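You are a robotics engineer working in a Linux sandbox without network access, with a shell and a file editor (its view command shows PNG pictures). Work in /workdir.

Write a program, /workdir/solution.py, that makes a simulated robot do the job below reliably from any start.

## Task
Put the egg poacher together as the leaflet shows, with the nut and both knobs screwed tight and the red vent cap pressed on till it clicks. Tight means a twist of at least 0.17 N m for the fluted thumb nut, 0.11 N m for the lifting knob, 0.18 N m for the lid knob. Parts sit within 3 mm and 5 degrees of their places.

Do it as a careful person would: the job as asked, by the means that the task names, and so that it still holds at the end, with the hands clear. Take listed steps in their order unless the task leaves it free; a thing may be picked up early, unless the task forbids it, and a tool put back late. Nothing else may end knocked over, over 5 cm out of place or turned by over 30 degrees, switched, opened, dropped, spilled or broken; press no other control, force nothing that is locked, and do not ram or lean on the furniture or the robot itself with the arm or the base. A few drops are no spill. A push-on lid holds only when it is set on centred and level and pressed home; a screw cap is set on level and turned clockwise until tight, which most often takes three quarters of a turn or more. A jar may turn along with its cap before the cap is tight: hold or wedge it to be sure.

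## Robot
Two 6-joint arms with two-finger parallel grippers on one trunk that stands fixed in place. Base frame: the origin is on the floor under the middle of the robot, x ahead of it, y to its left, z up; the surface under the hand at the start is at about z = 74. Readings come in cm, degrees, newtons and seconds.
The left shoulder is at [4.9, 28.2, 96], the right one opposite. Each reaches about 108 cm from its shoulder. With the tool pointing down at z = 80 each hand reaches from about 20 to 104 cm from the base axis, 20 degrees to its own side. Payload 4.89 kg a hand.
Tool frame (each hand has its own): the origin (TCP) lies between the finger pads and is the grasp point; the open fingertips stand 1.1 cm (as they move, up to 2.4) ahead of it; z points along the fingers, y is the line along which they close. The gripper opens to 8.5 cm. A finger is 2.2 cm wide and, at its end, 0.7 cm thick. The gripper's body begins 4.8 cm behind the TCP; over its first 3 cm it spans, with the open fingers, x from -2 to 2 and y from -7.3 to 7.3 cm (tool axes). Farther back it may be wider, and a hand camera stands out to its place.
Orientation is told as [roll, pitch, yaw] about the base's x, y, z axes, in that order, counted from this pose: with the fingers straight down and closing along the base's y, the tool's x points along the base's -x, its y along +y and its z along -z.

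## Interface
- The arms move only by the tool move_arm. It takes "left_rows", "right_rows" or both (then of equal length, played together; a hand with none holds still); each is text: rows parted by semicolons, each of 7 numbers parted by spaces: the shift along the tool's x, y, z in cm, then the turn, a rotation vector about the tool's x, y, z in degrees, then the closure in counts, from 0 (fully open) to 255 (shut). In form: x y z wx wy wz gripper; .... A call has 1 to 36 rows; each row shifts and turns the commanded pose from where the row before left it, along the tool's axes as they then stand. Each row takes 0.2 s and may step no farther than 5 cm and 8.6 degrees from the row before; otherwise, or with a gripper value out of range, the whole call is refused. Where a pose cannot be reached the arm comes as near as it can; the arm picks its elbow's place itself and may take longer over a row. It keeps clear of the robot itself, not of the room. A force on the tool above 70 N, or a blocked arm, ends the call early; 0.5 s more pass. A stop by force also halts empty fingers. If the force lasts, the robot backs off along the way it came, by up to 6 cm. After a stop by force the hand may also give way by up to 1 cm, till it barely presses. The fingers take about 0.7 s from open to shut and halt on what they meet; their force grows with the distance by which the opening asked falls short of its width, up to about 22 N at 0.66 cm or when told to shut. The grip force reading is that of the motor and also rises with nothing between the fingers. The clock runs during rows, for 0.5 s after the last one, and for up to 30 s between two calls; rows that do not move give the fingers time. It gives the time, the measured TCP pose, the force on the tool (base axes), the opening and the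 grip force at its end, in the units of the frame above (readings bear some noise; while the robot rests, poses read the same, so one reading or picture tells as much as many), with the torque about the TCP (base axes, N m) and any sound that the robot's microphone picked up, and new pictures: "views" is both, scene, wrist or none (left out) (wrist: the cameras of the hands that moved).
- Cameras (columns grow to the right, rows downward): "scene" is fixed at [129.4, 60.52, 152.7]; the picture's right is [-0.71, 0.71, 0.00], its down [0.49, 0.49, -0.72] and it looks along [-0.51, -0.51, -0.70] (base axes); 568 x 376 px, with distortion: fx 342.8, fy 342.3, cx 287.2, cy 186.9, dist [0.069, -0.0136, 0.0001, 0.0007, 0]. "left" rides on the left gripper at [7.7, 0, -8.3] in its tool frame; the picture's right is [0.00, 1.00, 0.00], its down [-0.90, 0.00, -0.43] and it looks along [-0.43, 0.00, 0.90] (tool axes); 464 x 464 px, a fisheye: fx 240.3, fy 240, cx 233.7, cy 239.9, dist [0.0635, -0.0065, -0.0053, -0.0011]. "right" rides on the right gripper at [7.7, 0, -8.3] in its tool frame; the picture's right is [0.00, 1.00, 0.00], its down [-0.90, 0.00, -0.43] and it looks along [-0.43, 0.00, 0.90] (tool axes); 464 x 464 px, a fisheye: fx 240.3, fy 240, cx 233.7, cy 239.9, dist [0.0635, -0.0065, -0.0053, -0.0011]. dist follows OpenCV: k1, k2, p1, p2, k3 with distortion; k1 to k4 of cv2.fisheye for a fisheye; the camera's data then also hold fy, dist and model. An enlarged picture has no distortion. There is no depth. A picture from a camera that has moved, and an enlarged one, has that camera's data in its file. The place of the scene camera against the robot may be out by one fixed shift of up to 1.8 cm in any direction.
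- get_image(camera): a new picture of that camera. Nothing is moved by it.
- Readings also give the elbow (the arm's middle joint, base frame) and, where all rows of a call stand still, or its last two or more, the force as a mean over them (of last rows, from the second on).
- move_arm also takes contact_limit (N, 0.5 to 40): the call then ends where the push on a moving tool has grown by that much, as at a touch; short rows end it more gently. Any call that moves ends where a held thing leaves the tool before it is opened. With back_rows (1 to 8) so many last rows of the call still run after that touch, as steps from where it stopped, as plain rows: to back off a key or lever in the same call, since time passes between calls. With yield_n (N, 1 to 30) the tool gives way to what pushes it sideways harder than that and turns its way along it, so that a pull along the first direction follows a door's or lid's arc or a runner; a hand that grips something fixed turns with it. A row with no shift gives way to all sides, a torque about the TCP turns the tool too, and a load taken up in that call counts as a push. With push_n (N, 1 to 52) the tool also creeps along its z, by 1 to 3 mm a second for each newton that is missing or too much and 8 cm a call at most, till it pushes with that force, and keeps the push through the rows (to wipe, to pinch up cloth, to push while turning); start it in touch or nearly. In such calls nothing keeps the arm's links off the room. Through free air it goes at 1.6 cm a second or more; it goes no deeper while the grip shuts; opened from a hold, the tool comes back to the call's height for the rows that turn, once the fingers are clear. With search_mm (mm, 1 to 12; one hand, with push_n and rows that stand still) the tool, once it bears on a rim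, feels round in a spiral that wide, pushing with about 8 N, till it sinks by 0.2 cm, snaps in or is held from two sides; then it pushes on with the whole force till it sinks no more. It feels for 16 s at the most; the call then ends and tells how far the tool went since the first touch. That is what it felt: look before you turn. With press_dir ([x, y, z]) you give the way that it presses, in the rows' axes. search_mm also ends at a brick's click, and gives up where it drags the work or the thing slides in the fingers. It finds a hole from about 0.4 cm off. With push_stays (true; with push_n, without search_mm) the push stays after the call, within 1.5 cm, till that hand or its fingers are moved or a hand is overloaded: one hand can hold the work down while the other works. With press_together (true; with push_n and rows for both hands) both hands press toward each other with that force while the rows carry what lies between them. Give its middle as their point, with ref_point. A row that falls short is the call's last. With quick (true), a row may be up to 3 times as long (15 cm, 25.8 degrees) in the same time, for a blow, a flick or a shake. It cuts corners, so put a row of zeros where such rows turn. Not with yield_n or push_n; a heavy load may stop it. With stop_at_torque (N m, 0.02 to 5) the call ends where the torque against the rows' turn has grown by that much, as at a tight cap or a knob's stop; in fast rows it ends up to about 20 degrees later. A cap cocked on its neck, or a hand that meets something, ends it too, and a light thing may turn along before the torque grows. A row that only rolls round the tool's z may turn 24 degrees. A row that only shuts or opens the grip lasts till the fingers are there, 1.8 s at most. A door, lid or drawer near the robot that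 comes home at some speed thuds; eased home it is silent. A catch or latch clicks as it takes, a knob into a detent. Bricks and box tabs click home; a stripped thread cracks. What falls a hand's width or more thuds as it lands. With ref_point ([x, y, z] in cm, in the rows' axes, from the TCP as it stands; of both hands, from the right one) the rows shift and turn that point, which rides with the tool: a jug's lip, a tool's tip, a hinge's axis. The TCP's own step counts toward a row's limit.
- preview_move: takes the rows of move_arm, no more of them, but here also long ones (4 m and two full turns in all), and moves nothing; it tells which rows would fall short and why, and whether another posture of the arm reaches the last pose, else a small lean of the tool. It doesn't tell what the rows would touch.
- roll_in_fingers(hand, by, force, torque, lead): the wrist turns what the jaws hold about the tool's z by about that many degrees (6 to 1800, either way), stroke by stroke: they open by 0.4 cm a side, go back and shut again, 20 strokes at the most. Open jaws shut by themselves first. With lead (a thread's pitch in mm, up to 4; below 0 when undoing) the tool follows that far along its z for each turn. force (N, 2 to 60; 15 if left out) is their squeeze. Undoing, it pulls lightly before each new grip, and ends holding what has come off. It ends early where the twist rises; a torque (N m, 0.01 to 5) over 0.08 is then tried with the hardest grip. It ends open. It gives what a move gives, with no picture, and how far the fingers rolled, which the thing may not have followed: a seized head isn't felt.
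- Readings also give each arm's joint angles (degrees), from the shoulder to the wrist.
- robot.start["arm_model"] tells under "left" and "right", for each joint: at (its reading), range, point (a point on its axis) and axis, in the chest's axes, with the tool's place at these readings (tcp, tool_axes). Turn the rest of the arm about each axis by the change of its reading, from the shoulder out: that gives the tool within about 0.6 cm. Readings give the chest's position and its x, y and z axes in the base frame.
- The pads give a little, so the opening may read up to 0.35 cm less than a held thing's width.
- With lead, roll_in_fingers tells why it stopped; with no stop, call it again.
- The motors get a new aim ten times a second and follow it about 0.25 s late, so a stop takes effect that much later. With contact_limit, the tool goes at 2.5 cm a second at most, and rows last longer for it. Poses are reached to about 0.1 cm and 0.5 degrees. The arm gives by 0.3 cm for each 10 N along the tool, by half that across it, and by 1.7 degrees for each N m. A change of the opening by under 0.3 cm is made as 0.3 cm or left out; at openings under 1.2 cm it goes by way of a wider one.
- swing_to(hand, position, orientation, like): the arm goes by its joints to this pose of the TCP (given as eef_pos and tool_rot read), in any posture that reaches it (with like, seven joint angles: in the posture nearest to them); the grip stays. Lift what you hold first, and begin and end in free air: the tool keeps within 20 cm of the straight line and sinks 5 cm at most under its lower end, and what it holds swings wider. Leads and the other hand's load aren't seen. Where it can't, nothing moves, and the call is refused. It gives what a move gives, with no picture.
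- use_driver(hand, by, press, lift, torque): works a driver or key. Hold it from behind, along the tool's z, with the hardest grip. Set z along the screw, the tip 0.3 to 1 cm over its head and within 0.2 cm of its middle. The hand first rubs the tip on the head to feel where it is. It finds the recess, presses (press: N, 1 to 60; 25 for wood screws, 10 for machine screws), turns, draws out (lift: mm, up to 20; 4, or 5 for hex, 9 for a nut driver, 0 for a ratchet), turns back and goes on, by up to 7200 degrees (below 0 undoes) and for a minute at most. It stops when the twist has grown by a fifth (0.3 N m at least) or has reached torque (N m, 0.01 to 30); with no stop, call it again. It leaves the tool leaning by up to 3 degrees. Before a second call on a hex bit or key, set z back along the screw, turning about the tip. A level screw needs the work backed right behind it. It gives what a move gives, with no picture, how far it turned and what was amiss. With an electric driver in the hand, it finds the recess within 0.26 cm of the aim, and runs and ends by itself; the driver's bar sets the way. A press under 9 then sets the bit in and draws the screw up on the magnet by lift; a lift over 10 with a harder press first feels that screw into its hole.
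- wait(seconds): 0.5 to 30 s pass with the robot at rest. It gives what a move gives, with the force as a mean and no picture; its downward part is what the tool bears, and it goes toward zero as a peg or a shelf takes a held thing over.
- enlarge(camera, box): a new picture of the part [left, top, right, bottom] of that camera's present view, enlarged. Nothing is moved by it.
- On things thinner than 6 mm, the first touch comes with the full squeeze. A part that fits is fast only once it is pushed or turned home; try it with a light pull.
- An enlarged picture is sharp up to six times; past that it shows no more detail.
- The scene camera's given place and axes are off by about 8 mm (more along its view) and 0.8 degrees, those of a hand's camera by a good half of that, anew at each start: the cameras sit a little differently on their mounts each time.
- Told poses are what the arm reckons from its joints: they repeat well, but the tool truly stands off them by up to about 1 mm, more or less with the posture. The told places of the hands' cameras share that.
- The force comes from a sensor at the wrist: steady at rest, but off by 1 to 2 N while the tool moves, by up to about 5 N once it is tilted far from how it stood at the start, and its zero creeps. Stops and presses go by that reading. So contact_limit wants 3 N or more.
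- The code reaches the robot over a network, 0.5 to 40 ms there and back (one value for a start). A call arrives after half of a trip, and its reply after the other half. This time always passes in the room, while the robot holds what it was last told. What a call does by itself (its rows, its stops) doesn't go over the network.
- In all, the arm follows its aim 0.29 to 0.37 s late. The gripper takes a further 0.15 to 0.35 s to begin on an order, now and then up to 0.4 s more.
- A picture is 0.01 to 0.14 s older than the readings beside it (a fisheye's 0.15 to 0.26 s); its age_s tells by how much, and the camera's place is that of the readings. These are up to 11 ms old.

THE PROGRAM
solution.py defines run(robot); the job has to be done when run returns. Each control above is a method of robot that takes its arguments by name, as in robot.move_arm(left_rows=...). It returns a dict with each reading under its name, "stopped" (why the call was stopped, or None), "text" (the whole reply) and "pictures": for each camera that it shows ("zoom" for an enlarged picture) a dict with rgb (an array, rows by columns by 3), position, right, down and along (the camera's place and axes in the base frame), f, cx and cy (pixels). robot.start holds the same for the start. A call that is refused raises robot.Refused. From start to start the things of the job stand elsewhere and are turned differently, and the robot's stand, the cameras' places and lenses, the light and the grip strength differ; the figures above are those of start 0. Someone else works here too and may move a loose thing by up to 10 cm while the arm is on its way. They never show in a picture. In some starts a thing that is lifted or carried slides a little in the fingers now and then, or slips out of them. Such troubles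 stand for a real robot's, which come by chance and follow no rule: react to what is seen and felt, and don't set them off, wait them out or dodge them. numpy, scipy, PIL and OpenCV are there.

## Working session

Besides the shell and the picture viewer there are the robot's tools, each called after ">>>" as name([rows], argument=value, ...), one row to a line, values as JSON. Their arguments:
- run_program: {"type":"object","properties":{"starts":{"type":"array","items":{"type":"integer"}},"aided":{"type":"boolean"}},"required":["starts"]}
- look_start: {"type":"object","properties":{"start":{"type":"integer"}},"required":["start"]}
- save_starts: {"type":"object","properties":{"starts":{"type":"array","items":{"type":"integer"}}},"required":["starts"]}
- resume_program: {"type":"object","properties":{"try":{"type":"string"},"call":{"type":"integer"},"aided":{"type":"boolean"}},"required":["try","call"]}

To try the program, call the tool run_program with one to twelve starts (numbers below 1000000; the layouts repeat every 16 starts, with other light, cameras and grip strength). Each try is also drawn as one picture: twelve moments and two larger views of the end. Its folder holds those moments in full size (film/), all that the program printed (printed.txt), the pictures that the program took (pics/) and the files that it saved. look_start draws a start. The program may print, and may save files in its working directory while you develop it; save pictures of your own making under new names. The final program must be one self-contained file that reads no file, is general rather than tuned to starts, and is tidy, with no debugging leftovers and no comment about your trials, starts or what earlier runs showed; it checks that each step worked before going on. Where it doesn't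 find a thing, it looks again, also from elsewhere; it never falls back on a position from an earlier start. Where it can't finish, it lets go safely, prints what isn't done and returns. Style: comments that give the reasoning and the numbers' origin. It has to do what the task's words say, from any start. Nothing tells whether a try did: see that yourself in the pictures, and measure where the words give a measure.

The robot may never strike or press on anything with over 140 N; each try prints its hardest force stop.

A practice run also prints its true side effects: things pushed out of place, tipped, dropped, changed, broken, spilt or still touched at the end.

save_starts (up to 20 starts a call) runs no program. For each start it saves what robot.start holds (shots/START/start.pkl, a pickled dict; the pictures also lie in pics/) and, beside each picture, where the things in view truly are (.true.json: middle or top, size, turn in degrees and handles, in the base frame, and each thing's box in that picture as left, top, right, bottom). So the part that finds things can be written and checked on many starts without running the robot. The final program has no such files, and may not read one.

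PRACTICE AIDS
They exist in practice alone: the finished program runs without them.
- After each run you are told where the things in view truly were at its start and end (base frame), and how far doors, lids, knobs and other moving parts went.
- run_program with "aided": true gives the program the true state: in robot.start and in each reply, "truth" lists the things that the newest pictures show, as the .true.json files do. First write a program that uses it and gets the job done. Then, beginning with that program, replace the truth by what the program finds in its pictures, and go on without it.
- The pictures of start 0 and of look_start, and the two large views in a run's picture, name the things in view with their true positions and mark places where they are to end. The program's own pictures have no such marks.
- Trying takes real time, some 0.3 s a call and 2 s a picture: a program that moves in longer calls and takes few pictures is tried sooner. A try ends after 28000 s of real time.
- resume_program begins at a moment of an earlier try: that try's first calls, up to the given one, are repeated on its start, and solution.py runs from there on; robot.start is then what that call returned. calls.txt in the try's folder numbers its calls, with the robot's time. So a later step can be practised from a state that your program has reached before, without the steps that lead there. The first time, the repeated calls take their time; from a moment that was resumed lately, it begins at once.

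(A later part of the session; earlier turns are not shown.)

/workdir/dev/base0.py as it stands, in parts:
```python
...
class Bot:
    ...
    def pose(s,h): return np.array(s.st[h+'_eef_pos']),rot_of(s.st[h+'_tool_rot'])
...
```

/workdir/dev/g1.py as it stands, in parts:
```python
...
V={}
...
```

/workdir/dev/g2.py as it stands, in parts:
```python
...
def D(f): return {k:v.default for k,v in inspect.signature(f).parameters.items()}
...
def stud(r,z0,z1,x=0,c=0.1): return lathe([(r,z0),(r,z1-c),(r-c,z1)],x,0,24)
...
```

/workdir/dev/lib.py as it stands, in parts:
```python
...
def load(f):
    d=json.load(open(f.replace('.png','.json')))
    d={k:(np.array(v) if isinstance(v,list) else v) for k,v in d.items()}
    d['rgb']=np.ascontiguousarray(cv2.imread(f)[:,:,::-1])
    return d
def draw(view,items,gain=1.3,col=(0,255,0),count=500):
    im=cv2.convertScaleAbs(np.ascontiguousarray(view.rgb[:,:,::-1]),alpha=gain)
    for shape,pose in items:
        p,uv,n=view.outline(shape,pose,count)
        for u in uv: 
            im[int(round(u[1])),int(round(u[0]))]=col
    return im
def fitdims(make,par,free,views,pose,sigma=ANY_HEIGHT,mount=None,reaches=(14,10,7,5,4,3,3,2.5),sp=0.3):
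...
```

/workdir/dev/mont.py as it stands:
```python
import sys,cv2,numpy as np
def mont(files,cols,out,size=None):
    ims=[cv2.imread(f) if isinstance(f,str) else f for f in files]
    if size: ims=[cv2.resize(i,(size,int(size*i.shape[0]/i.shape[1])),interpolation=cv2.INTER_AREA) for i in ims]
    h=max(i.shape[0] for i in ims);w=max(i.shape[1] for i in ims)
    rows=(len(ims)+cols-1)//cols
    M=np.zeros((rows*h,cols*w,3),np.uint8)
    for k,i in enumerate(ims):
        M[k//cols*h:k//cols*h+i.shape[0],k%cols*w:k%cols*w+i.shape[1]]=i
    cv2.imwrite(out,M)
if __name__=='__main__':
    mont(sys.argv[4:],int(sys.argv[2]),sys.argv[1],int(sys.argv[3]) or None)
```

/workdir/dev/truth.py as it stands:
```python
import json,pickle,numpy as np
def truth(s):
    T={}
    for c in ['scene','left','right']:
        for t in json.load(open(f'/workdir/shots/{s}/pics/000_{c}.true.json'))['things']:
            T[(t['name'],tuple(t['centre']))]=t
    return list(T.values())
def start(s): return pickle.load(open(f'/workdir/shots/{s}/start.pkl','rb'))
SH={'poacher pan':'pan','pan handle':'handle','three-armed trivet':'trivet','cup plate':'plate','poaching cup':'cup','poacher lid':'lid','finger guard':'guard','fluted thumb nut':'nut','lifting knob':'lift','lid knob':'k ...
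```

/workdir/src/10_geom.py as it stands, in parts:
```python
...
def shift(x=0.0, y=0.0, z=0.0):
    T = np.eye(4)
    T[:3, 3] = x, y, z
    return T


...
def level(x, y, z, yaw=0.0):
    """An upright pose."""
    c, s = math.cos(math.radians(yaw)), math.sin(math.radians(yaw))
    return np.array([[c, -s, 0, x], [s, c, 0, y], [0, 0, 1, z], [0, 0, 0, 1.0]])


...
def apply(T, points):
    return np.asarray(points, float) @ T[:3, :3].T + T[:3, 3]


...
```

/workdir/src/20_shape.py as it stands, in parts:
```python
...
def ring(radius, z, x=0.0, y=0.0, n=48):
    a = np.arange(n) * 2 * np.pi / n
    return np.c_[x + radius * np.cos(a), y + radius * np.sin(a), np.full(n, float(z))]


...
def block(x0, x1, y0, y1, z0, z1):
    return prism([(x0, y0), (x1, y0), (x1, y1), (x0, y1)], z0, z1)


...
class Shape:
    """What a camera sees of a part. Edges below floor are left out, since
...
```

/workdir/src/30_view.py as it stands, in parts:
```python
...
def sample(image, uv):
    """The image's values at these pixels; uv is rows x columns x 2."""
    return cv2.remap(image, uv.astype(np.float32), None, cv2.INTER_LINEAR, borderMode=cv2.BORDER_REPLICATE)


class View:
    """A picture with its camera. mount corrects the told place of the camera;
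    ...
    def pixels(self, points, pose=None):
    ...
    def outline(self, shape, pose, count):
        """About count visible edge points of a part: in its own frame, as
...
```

View /workdir/pics/m.png

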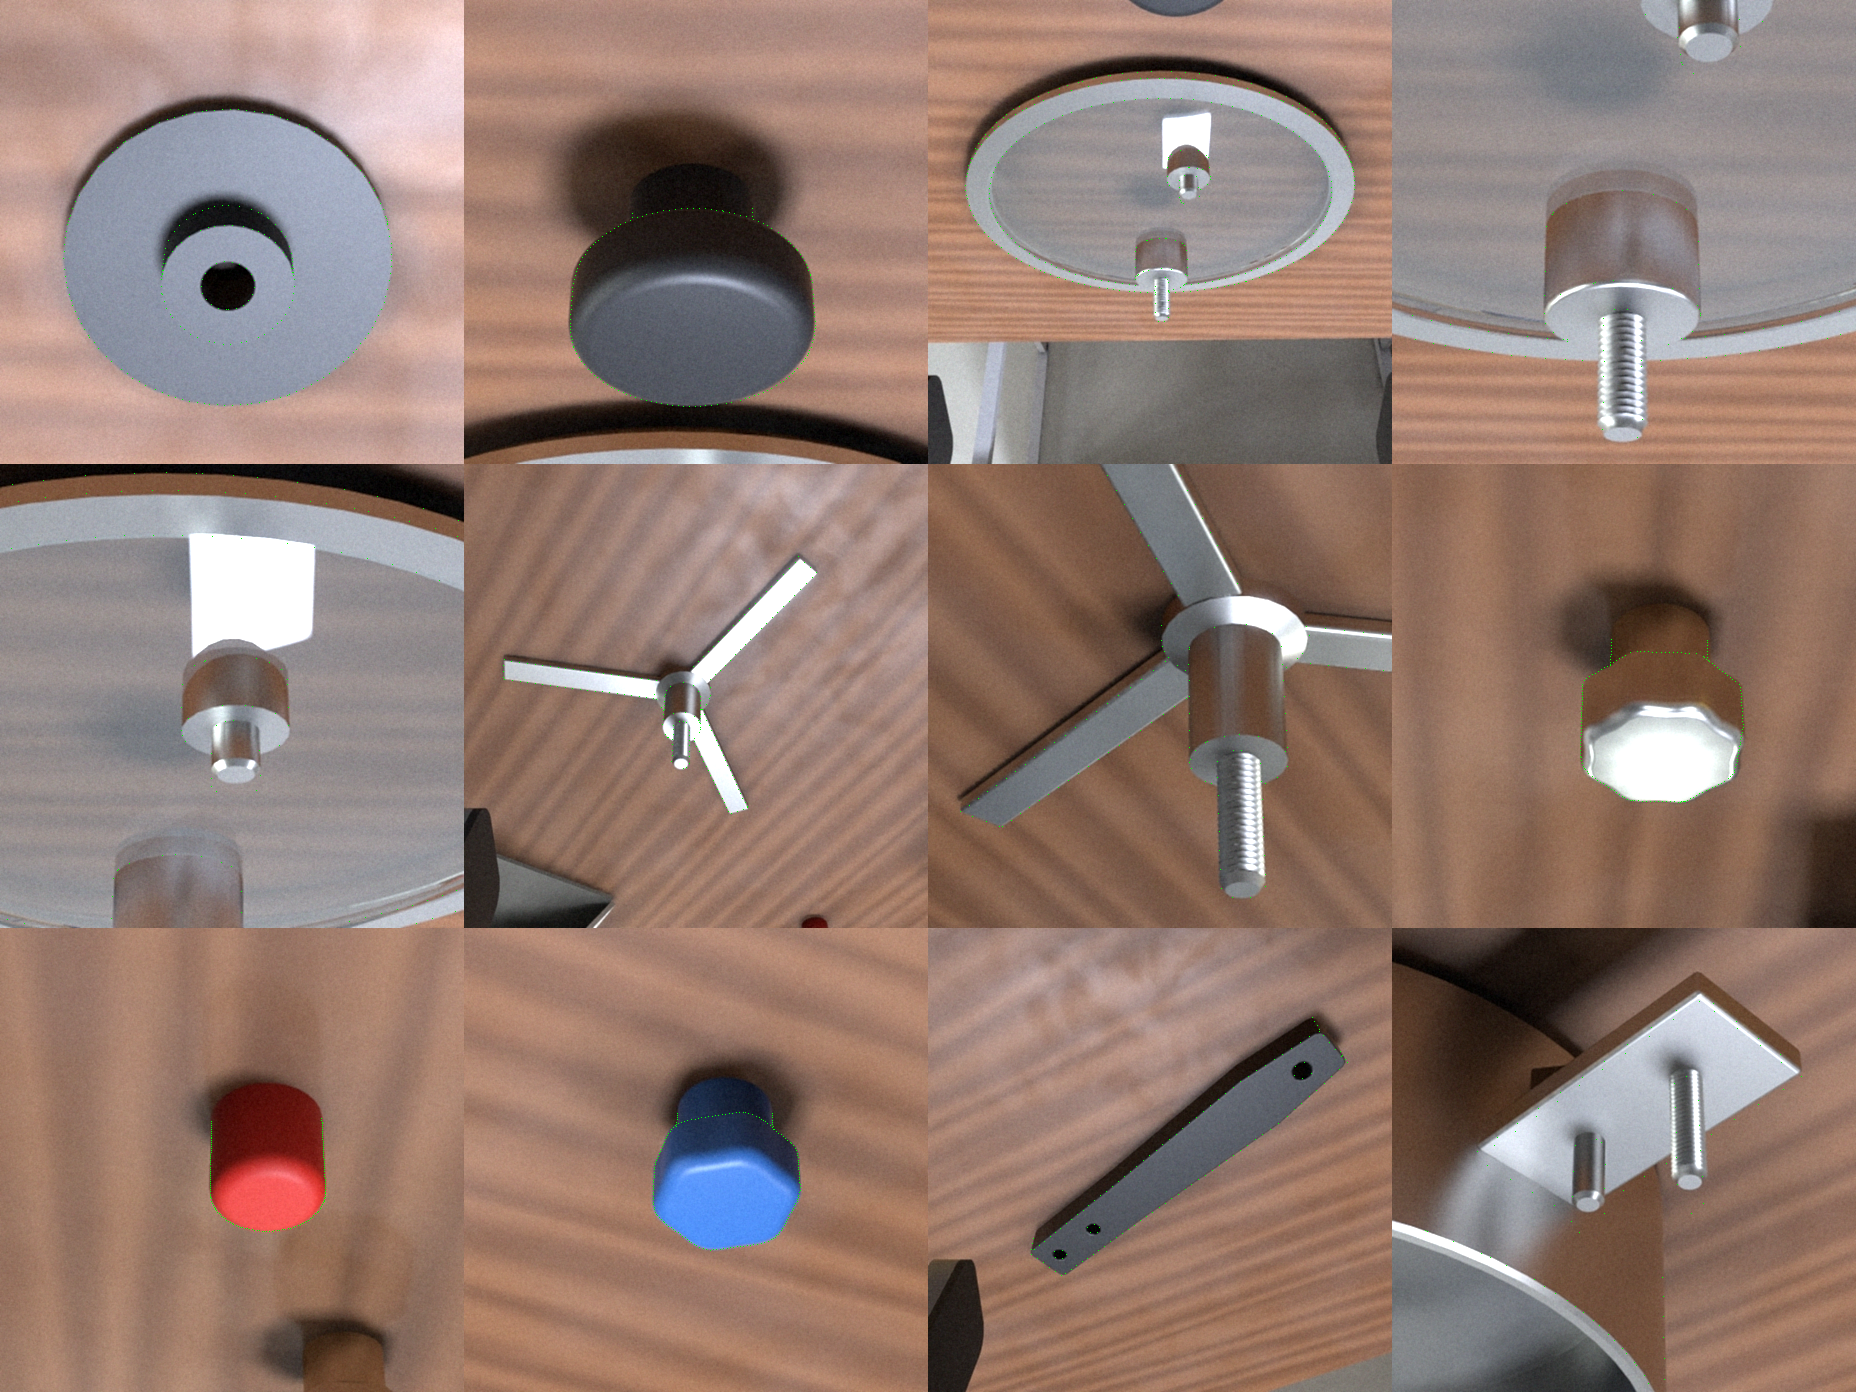

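```bash
cd /workdir/dev; cat > g3.py <<'E'
from g2 import *
fs5=sorted(glob.glob('/workdir/runs/005_start0/pics/*_zoom.png'))
B=V['bracket']+[View(load(f)) for f in fs5[12:14]]
def bracket(xb=15.2,w=1.3,zb0=4.6,zb=5.0,p1=11.2,r1=0.3,z1=6.4,p2=13.7,r2=0.3,z2=7.4):
    return Shape([block(9.5,xb,-w,w,zb0,zb),stud(r1,zb,z1,p1),stud(r2,zb,z2,p2)],floor=2)
def rim(R=9.6,ri=9.35,H=7.0): return Shape([rod(R,6,H,n=96)],[ring(ri,H,n=96)],floor=6.5)
for v in B+V['pan']: v.pose=v.told@ml
par,p,_=fitdims(rim,D(rim),['R','ri','H'],B+V['pan'],level(79.82,-2.77,74,95.4),ON_TABLE,reaches=(4,3,3,2.5))
r=rim(**par)
def hit(v,u,z):
    d=v.pose[:3,:3]@np.array([(u[0]-v.lens['cx'])/v.lens['f'],(u[1]-v.lens['cy'])/v.lens['f'],1]);return v.pose[:3,3]+d*(z-v.pose[2,3])/d[2]
def tri(obs):
    A=np.zeros((3,3));b=np.zeros(3)
    for v,u in obs:
        d=hit(v,u,0)-v.pose[:3,3];d/=np.linalg.norm(d);M=np.eye(3)-np.outer(d,d);A+=M;b+=M@v.pose[:3,3]
    return apply(inv(p),np.linalg.solve(A,b)).round(2)
print('stud',tri([(B[3],(265,184)),(B[4],(751-464,268)),(B[1],(1689-1392,1182-928))]),'pin',tri([(B[3],(274,327)),(B[4],(662-464,263)),(B[1],(1588-1392,1204-928))]))
print('corner',tri([(B[3],(186,112)),(B[4],(763-464,110)),(B[1],(1698-1392,992-928))]),tri([(B[3],(329,101)),(B[4],(850-464,154)),(B[1],(1800-1392,1071-928))]))
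par,p2,_=fitdims(bracket,D(bracket),list(D(bracket)),B,p,np.array([.01,.01,.01,.01,.01,.5]),reaches=(10,7,5,4,3,3))
ims=[draw(v,[(bracket(**par),p2),(r,p)],gain=1.0,col=(0,0,255),count=300) for v in (B[0],B[1],B[4])]
mont(ims,3,'/workdir/pics/m.png')
def st(r=0.38,z0=4.8,z1=6.9,c=0.12): return Shape([stud(r,z0,z1,0,c)],floor=z0+.1)
for v in V['boss']: v.pose=v.told@mr
fitdims(st,D(st),['r','z1'],V['boss'],level(97.341,-27.239,74),ON_TABLE,reaches=(5,4,3,3))
for v in V['post']: v.pose=v.told@ml
fitdims(st,dict(r=.38,z0=3.2,z1=5.8,c=.12),['r','z1'],V['post'],level(54.156,36.728,74),ON_TABLE,reaches=(5,4,3,3))
E
time python3 g3.py; cat > g4.py <<'E'
from lib import *
import pickle
ml,mr=pickle.load(open('mounts.pkl','rb'))
fs=sorted(glob.glob('/workdir/runs/006_start0/pics/*_left.png'))[1:]
print(fs)
ims=[]
for f,w in zip(fs,(8.52,5.84,2.12,0.0)):
    v=View(load(f),ml)
    CAM=shift(7.7,0,-8.3);CAM[:3,:3]=np.array([[0,1,0],[-0.903,0,-0.43],[-0.43,0,0.903]]).T
    tool=v.told@inv(CAM)
    tip=1.1+math.sqrt(5.75**2-(3.7-(8.52-w)/2)**2)-4.4
    sh=Shape([block(-1.1,1.1,s*w/2,s*(w/2+.7),tip-3.75,tip) for s in(1,-1)],floor=-9)
    im=cv2.resize((255*(v.rgb[:,:,::-1]/255.)**.55).astype(np.uint8),None,fx=2,fy=2)
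    for u in v.outline(sh,tool,300)[1]: im[int(u[1]*2+1),int(u[0]*2+1)]=(0,255,0)
    ims.append(im[480:,:])
mont(ims,2,'/workdir/pics/m2.png')
E
python3 g4.py
```

```text
{'R': 9.5, 'ri': 9.397, 'H': 6.986} pose [79.836 -2.791 74.   ] 95.71 share 0.55 med 0.54 
stud [13.55 -0.16  6.93] pin [11.07 -0.12  6.05]
corner [15.11  1.13  4.51] [15.07 -1.56  4.45]
{'xb': 15.206, 'w': 1.357, 'zb0': 4.607, 'zb': 4.751, 'p1': 11.134, 'r1': 0.259, 'z1': 6.183, 'p2': 13.613, 'r2': 0.265, 'z2': 7.021} pose [79.822 -2.793 73.999] 95.26 share 0.48 med 0.69 
{'r': 0.391, 'z1': 6.888} pose [ 97.38  -27.237  74.   ] 1.63 share 0.58 med 0.3 
{'r': 0.395, 'z1': 5.817} pose [54.152 36.741 74.   ] -0.73 share 0.94 med 0.15 
['/workdir/runs/006_start0/pics/028_left.png', '/workdir/runs/006_start0/pics/030_left.png', '/workdir/runs/006_start0/pics/034_left.png', '/workdir/runs/006_start0/pics/038_left.png', '/workdir/runs/006_start0/pics/039_left.png']
real	0m4.274s
user	0m7.246s
sys	0m0.451s
```

View /workdir/pics/m.png

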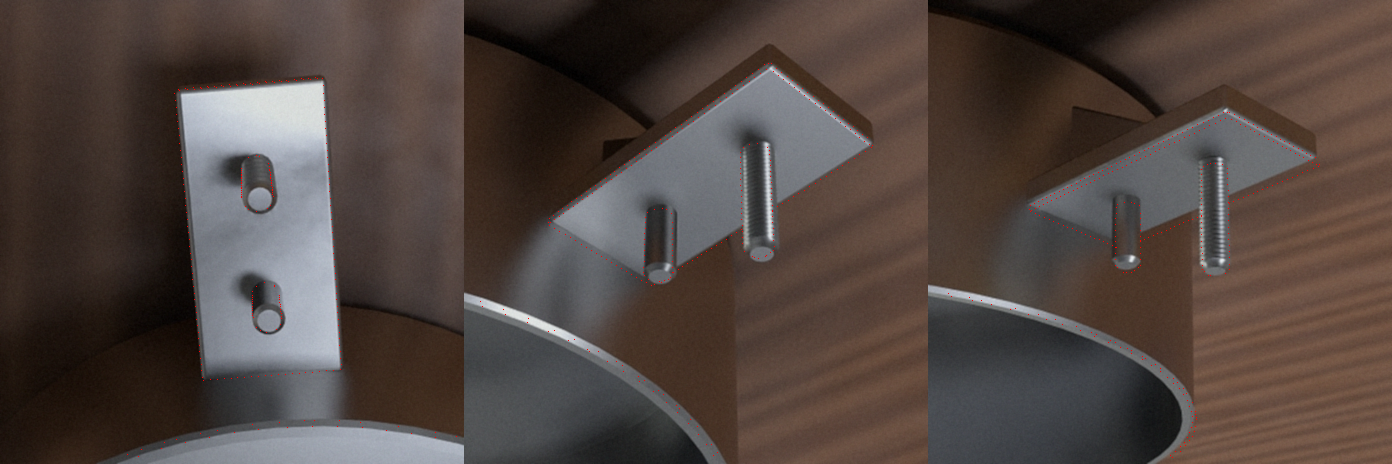

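View /workdir/pics/m2.png

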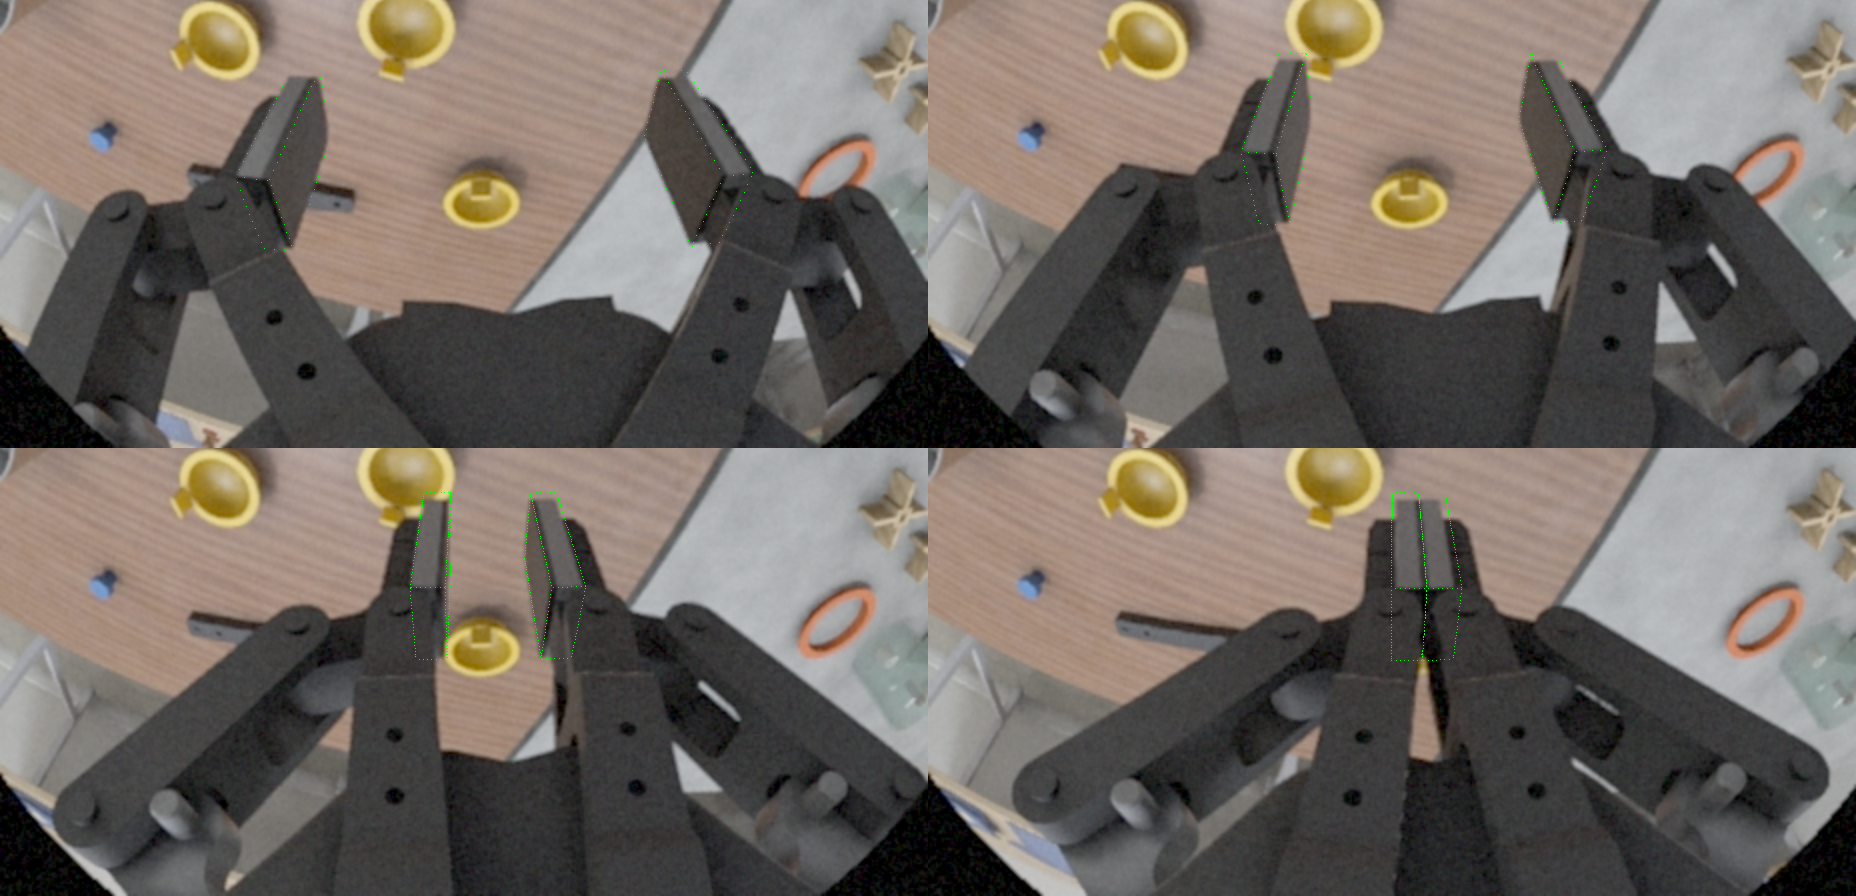

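```bash
cd /workdir/dev; cat > g5.py <<'E'
from g2 import *
B=V['bracket']
def bracket(xb=15.2,w=1.35,zb0=4.1,zb=4.6,p1=11.1,r1=0.3,z1=6.1,p2=13.6,r2=0.3,z2=7.0):
    return Shape([block(9.5,xb,-w,w,zb0,zb),stud(r1,zb,z1,p1),stud(r2,zb,z2,p2)],floor=2)
for v in B+V['pan']: v.pose=v.told@ml
par,p=D(bracket),level(79.82,-2.77,74,94.9)
par,p,_=fitdims(bracket,par,list(par),B,p,np.array([.01,.01,.01,.01,.01,.5]),reaches=(10,7,5,4,3,3))
strips=[]
for v in V['pan']+B:
    a=np.radians(np.arange(-180,180,.4))[None];r=np.arange(9.0,10,.0125)[:,None]
    P=np.stack([r*np.cos(a),r*np.sin(a),7+0*r*a],-1)
    s=sample(v.rgb,v.pixels(apply(p,P)))[:,:,::-1].copy();s[[32,48],::6]=(0,0,255);s[0]=0
    strips.append(s)
im=np.vstack(strips)
cv2.imwrite('/workdir/pics/m.png',np.hstack([im,cv2.resize(draw(B[1],[(bracket(**par),p)],gain=1.2,col=(0,0,255),count=300),(480,480))]))
E
time python3 g5.py
```

```text
{'xb': 15.171, 'w': 1.367, 'zb0': 4.055, 'zb': 4.609, 'p1': 11.116, 'r1': 0.284, 'z1': 6.163, 'p2': 13.576, 'r2': 0.269, 'z2': 7.047} pose [79.823 -2.78  74.   ] 94.97 share 0.62 med 0.68 
real	0m1.731s
user	0m2.815s
sys	0m0.074s
```

View /workdir/pics/m.png

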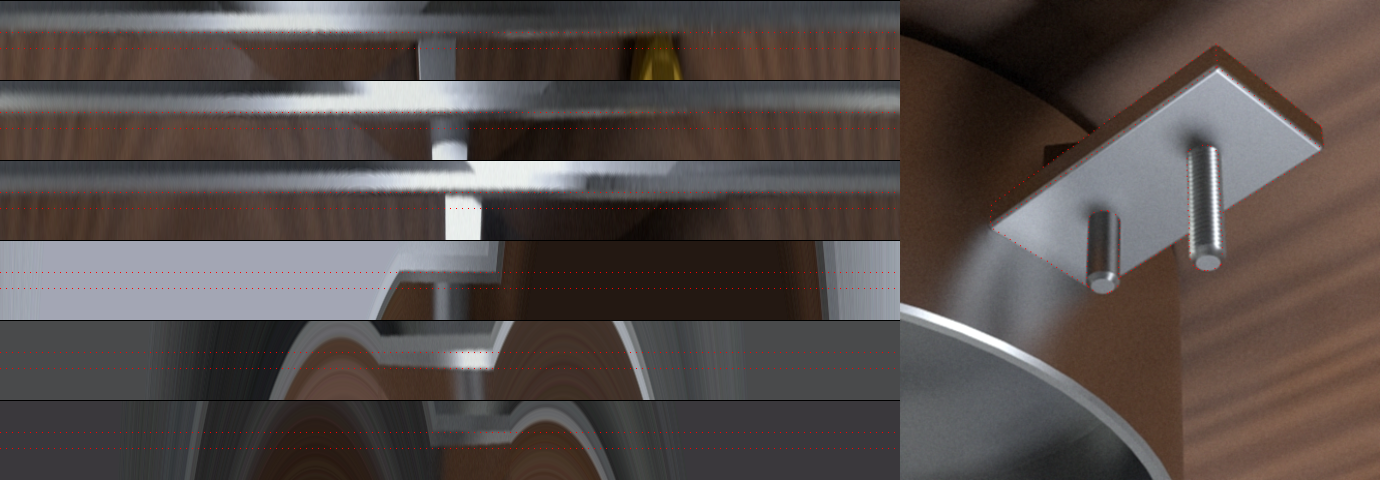

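```bash
cd /workdir/dev; cat > g6.py <<'E'
from g2 import *
B=V['bracket']
for v in B+V['pan']: v.pose=v.told@ml
def rim(R=9.6,ri=9.4,H=6.45): return Shape([rod(R,5,H,n=96)],[ring(ri,H,n=96)],floor=6.0)
par,p,_=fitdims(rim,D(rim),['R','ri','H'],V['pan'],level(79.82,-2.77,74,95.0),ON_TABLE,reaches=(4,3,3,2.5))
par,p,_=fitdims(rim,par,['R','ri','H'],B+V['pan'],p,ON_TABLE,reaches=(5,4,3,3,2.5))
def pan(R=9.6,ri=9.4,H=6.5,xb=15.2,w=1.4,zb0=4.1,zb=4.6,p1=11.1,r1=0.3,z1=6.1,p2=13.6,r2=0.3,z2=7.0):
    return Shape([rod(R,0,H,n=96),block(9.5,xb,-w,w,zb0,zb),stud(r1,zb,z1,p1),stud(r2,zb,z2,p2)],[ring(ri,H,n=96)],floor=2)
par,p,_=fitdims(pan,{**D(pan),**par},list(D(pan)),B+V['pan'],p,ON_TABLE,reaches=(5,4,3,3,2.5))
E
time python3 g6.py
```

```text
{'R': 9.454, 'ri': 9.408, 'H': 6.705} pose [79.774 -2.775 74.001] 95.28 share 0.62 med 0.89 
{'R': 9.388, 'ri': 9.378, 'H': 6.886} pose [79.718 -2.699 74.002] 95.77 share 0.72 med 0.71 
{'R': 9.379, 'ri': 9.388, 'H': 6.885, 'xb': 15.153, 'w': 1.465, 'zb0': 4.174, 'zb': 4.542, 'p1': 11.049, 'r1': 0.324, 'z1': 6.084, 'p2': 13.568, 'r2': 0.324, 'z2': 6.976} pose [79.718 -2.7   74.003] 95.54 share 0.6 med 0.68 
real	0m20.884s
user	0m37.159s
sys	0m3.800s
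```

```bash
cd /workdir/dev; cat > g7.py <<'E'
from g2 import *
B=V['bracket']
for v in B+V['pan']: v.pose=v.told@ml
p=level(79.80,-2.77,74,95.0)
rows=[]
for H in (6.0,6.25,6.5,6.75):
    strips=[]
    for v in V['pan']+B:
      for a0 in ([15,180] if v in V['pan'] else [12]):
        a=np.radians(a0+np.arange(-4,4,.1))[None];r=np.arange(9.0,10.2,.01)[:,None]
        P=np.stack([r*np.cos(a),r*np.sin(a),H+0*r*a],-1)
        s=sample(v.rgb,v.pixels(apply(p,P)))[:,:,::-1].copy();s[[40,60],::6]=(0,0,255);s[0]=0;s[:,0]=0
        strips.append(s)
    rows.append(np.hstack(strips))
cv2.imwrite('/workdir/pics/m.png',np.vstack(rows))
E
time python3 g7.py
```

```text
real	0m0.682s
user	0m0.801s
sys	0m0.068s
```

View /workdir/pics/m.png

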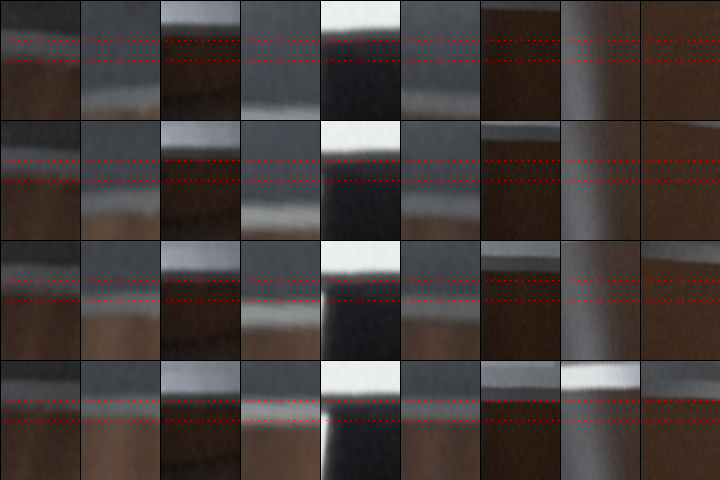

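```bash
cd /workdir/dev; sed -i 's/def rim(R=9.6,ri=9.4,H=6.45)/def rim(R=9.42,ri=9.2,H=6.95)/; s/reaches=(4,3,3,2.5))/reaches=(2.5,2.5,2.5))/; s/reaches=(5,4,3,3,2.5))/reaches=(4,3,3,2.5))/' g6.py; time python3 g6.py
```

```text
{'R': 9.401, 'ri': 9.174, 'H': 6.993} pose [79.823 -2.784 74.   ] 95.08 share 0.82 med 0.28 
{'R': 9.396, 'ri': 9.176, 'H': 6.997} pose [79.824 -2.784 74.   ] 95.35 share 0.82 med 0.29 
{'R': 9.397, 'ri': 9.177, 'H': 6.994, 'xb': 15.217, 'w': 1.365, 'zb0': 4.15, 'zb': 4.624, 'p1': 11.077, 'r1': 0.298, 'z1': 6.078, 'p2': 13.606, 'r2': 0.265, 'z2': 7.03} pose [79.823 -2.787 74.001] 95.25 share 0.75 med 0.36 
real	0m16.859s
user	0m29.773s
sys	0m3.242s
```

```bash
cd /workdir/dev
cat > g8.py <<'E'
from g2 import *
v=View(load('/workdir/runs/003_start0/pics/007_zoom.png'),ml)
def hit(u,z):
    d=v.pose[:3,:3]@np.array([(u[0]-1000)/1350,(u[1]-750)/1350,1]);return v.pose[:3,3]+d*(z-v.pose[2,3])/d[2]
print(hit((337,249),74),hit((1681,292),74),hit((102,1295),100.5),hit((1600,1320),100.5))
ims=[cv2.imread('/workdir/runs/002_start0/pics/001_zoom.png')]
from truth import *
ims.append(cv2.resize(start(4)['pictures']['scene']['rgb'][:188,:284,::-1],None,fx=2,fy=2,interpolation=cv2.INTER_CUBIC))
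ims.append(cv2.resize(start(6)['pictures']['scene']['rgb'][:188,284:,::-1],None,fx=2,fy=2,interpolation=cv2.INTER_CUBIC))
mont(ims[1:],2,'/workdir/pics/m.png')
E
python3 g8.py
```

```text
[58.42760144 20.05032094 74.        ] [ 58.49458015 -22.42917413  74.        ] [ 43.82246596  19.85945515 100.5       ] [ 43.58688304 -15.50365193 100.5       ]
```

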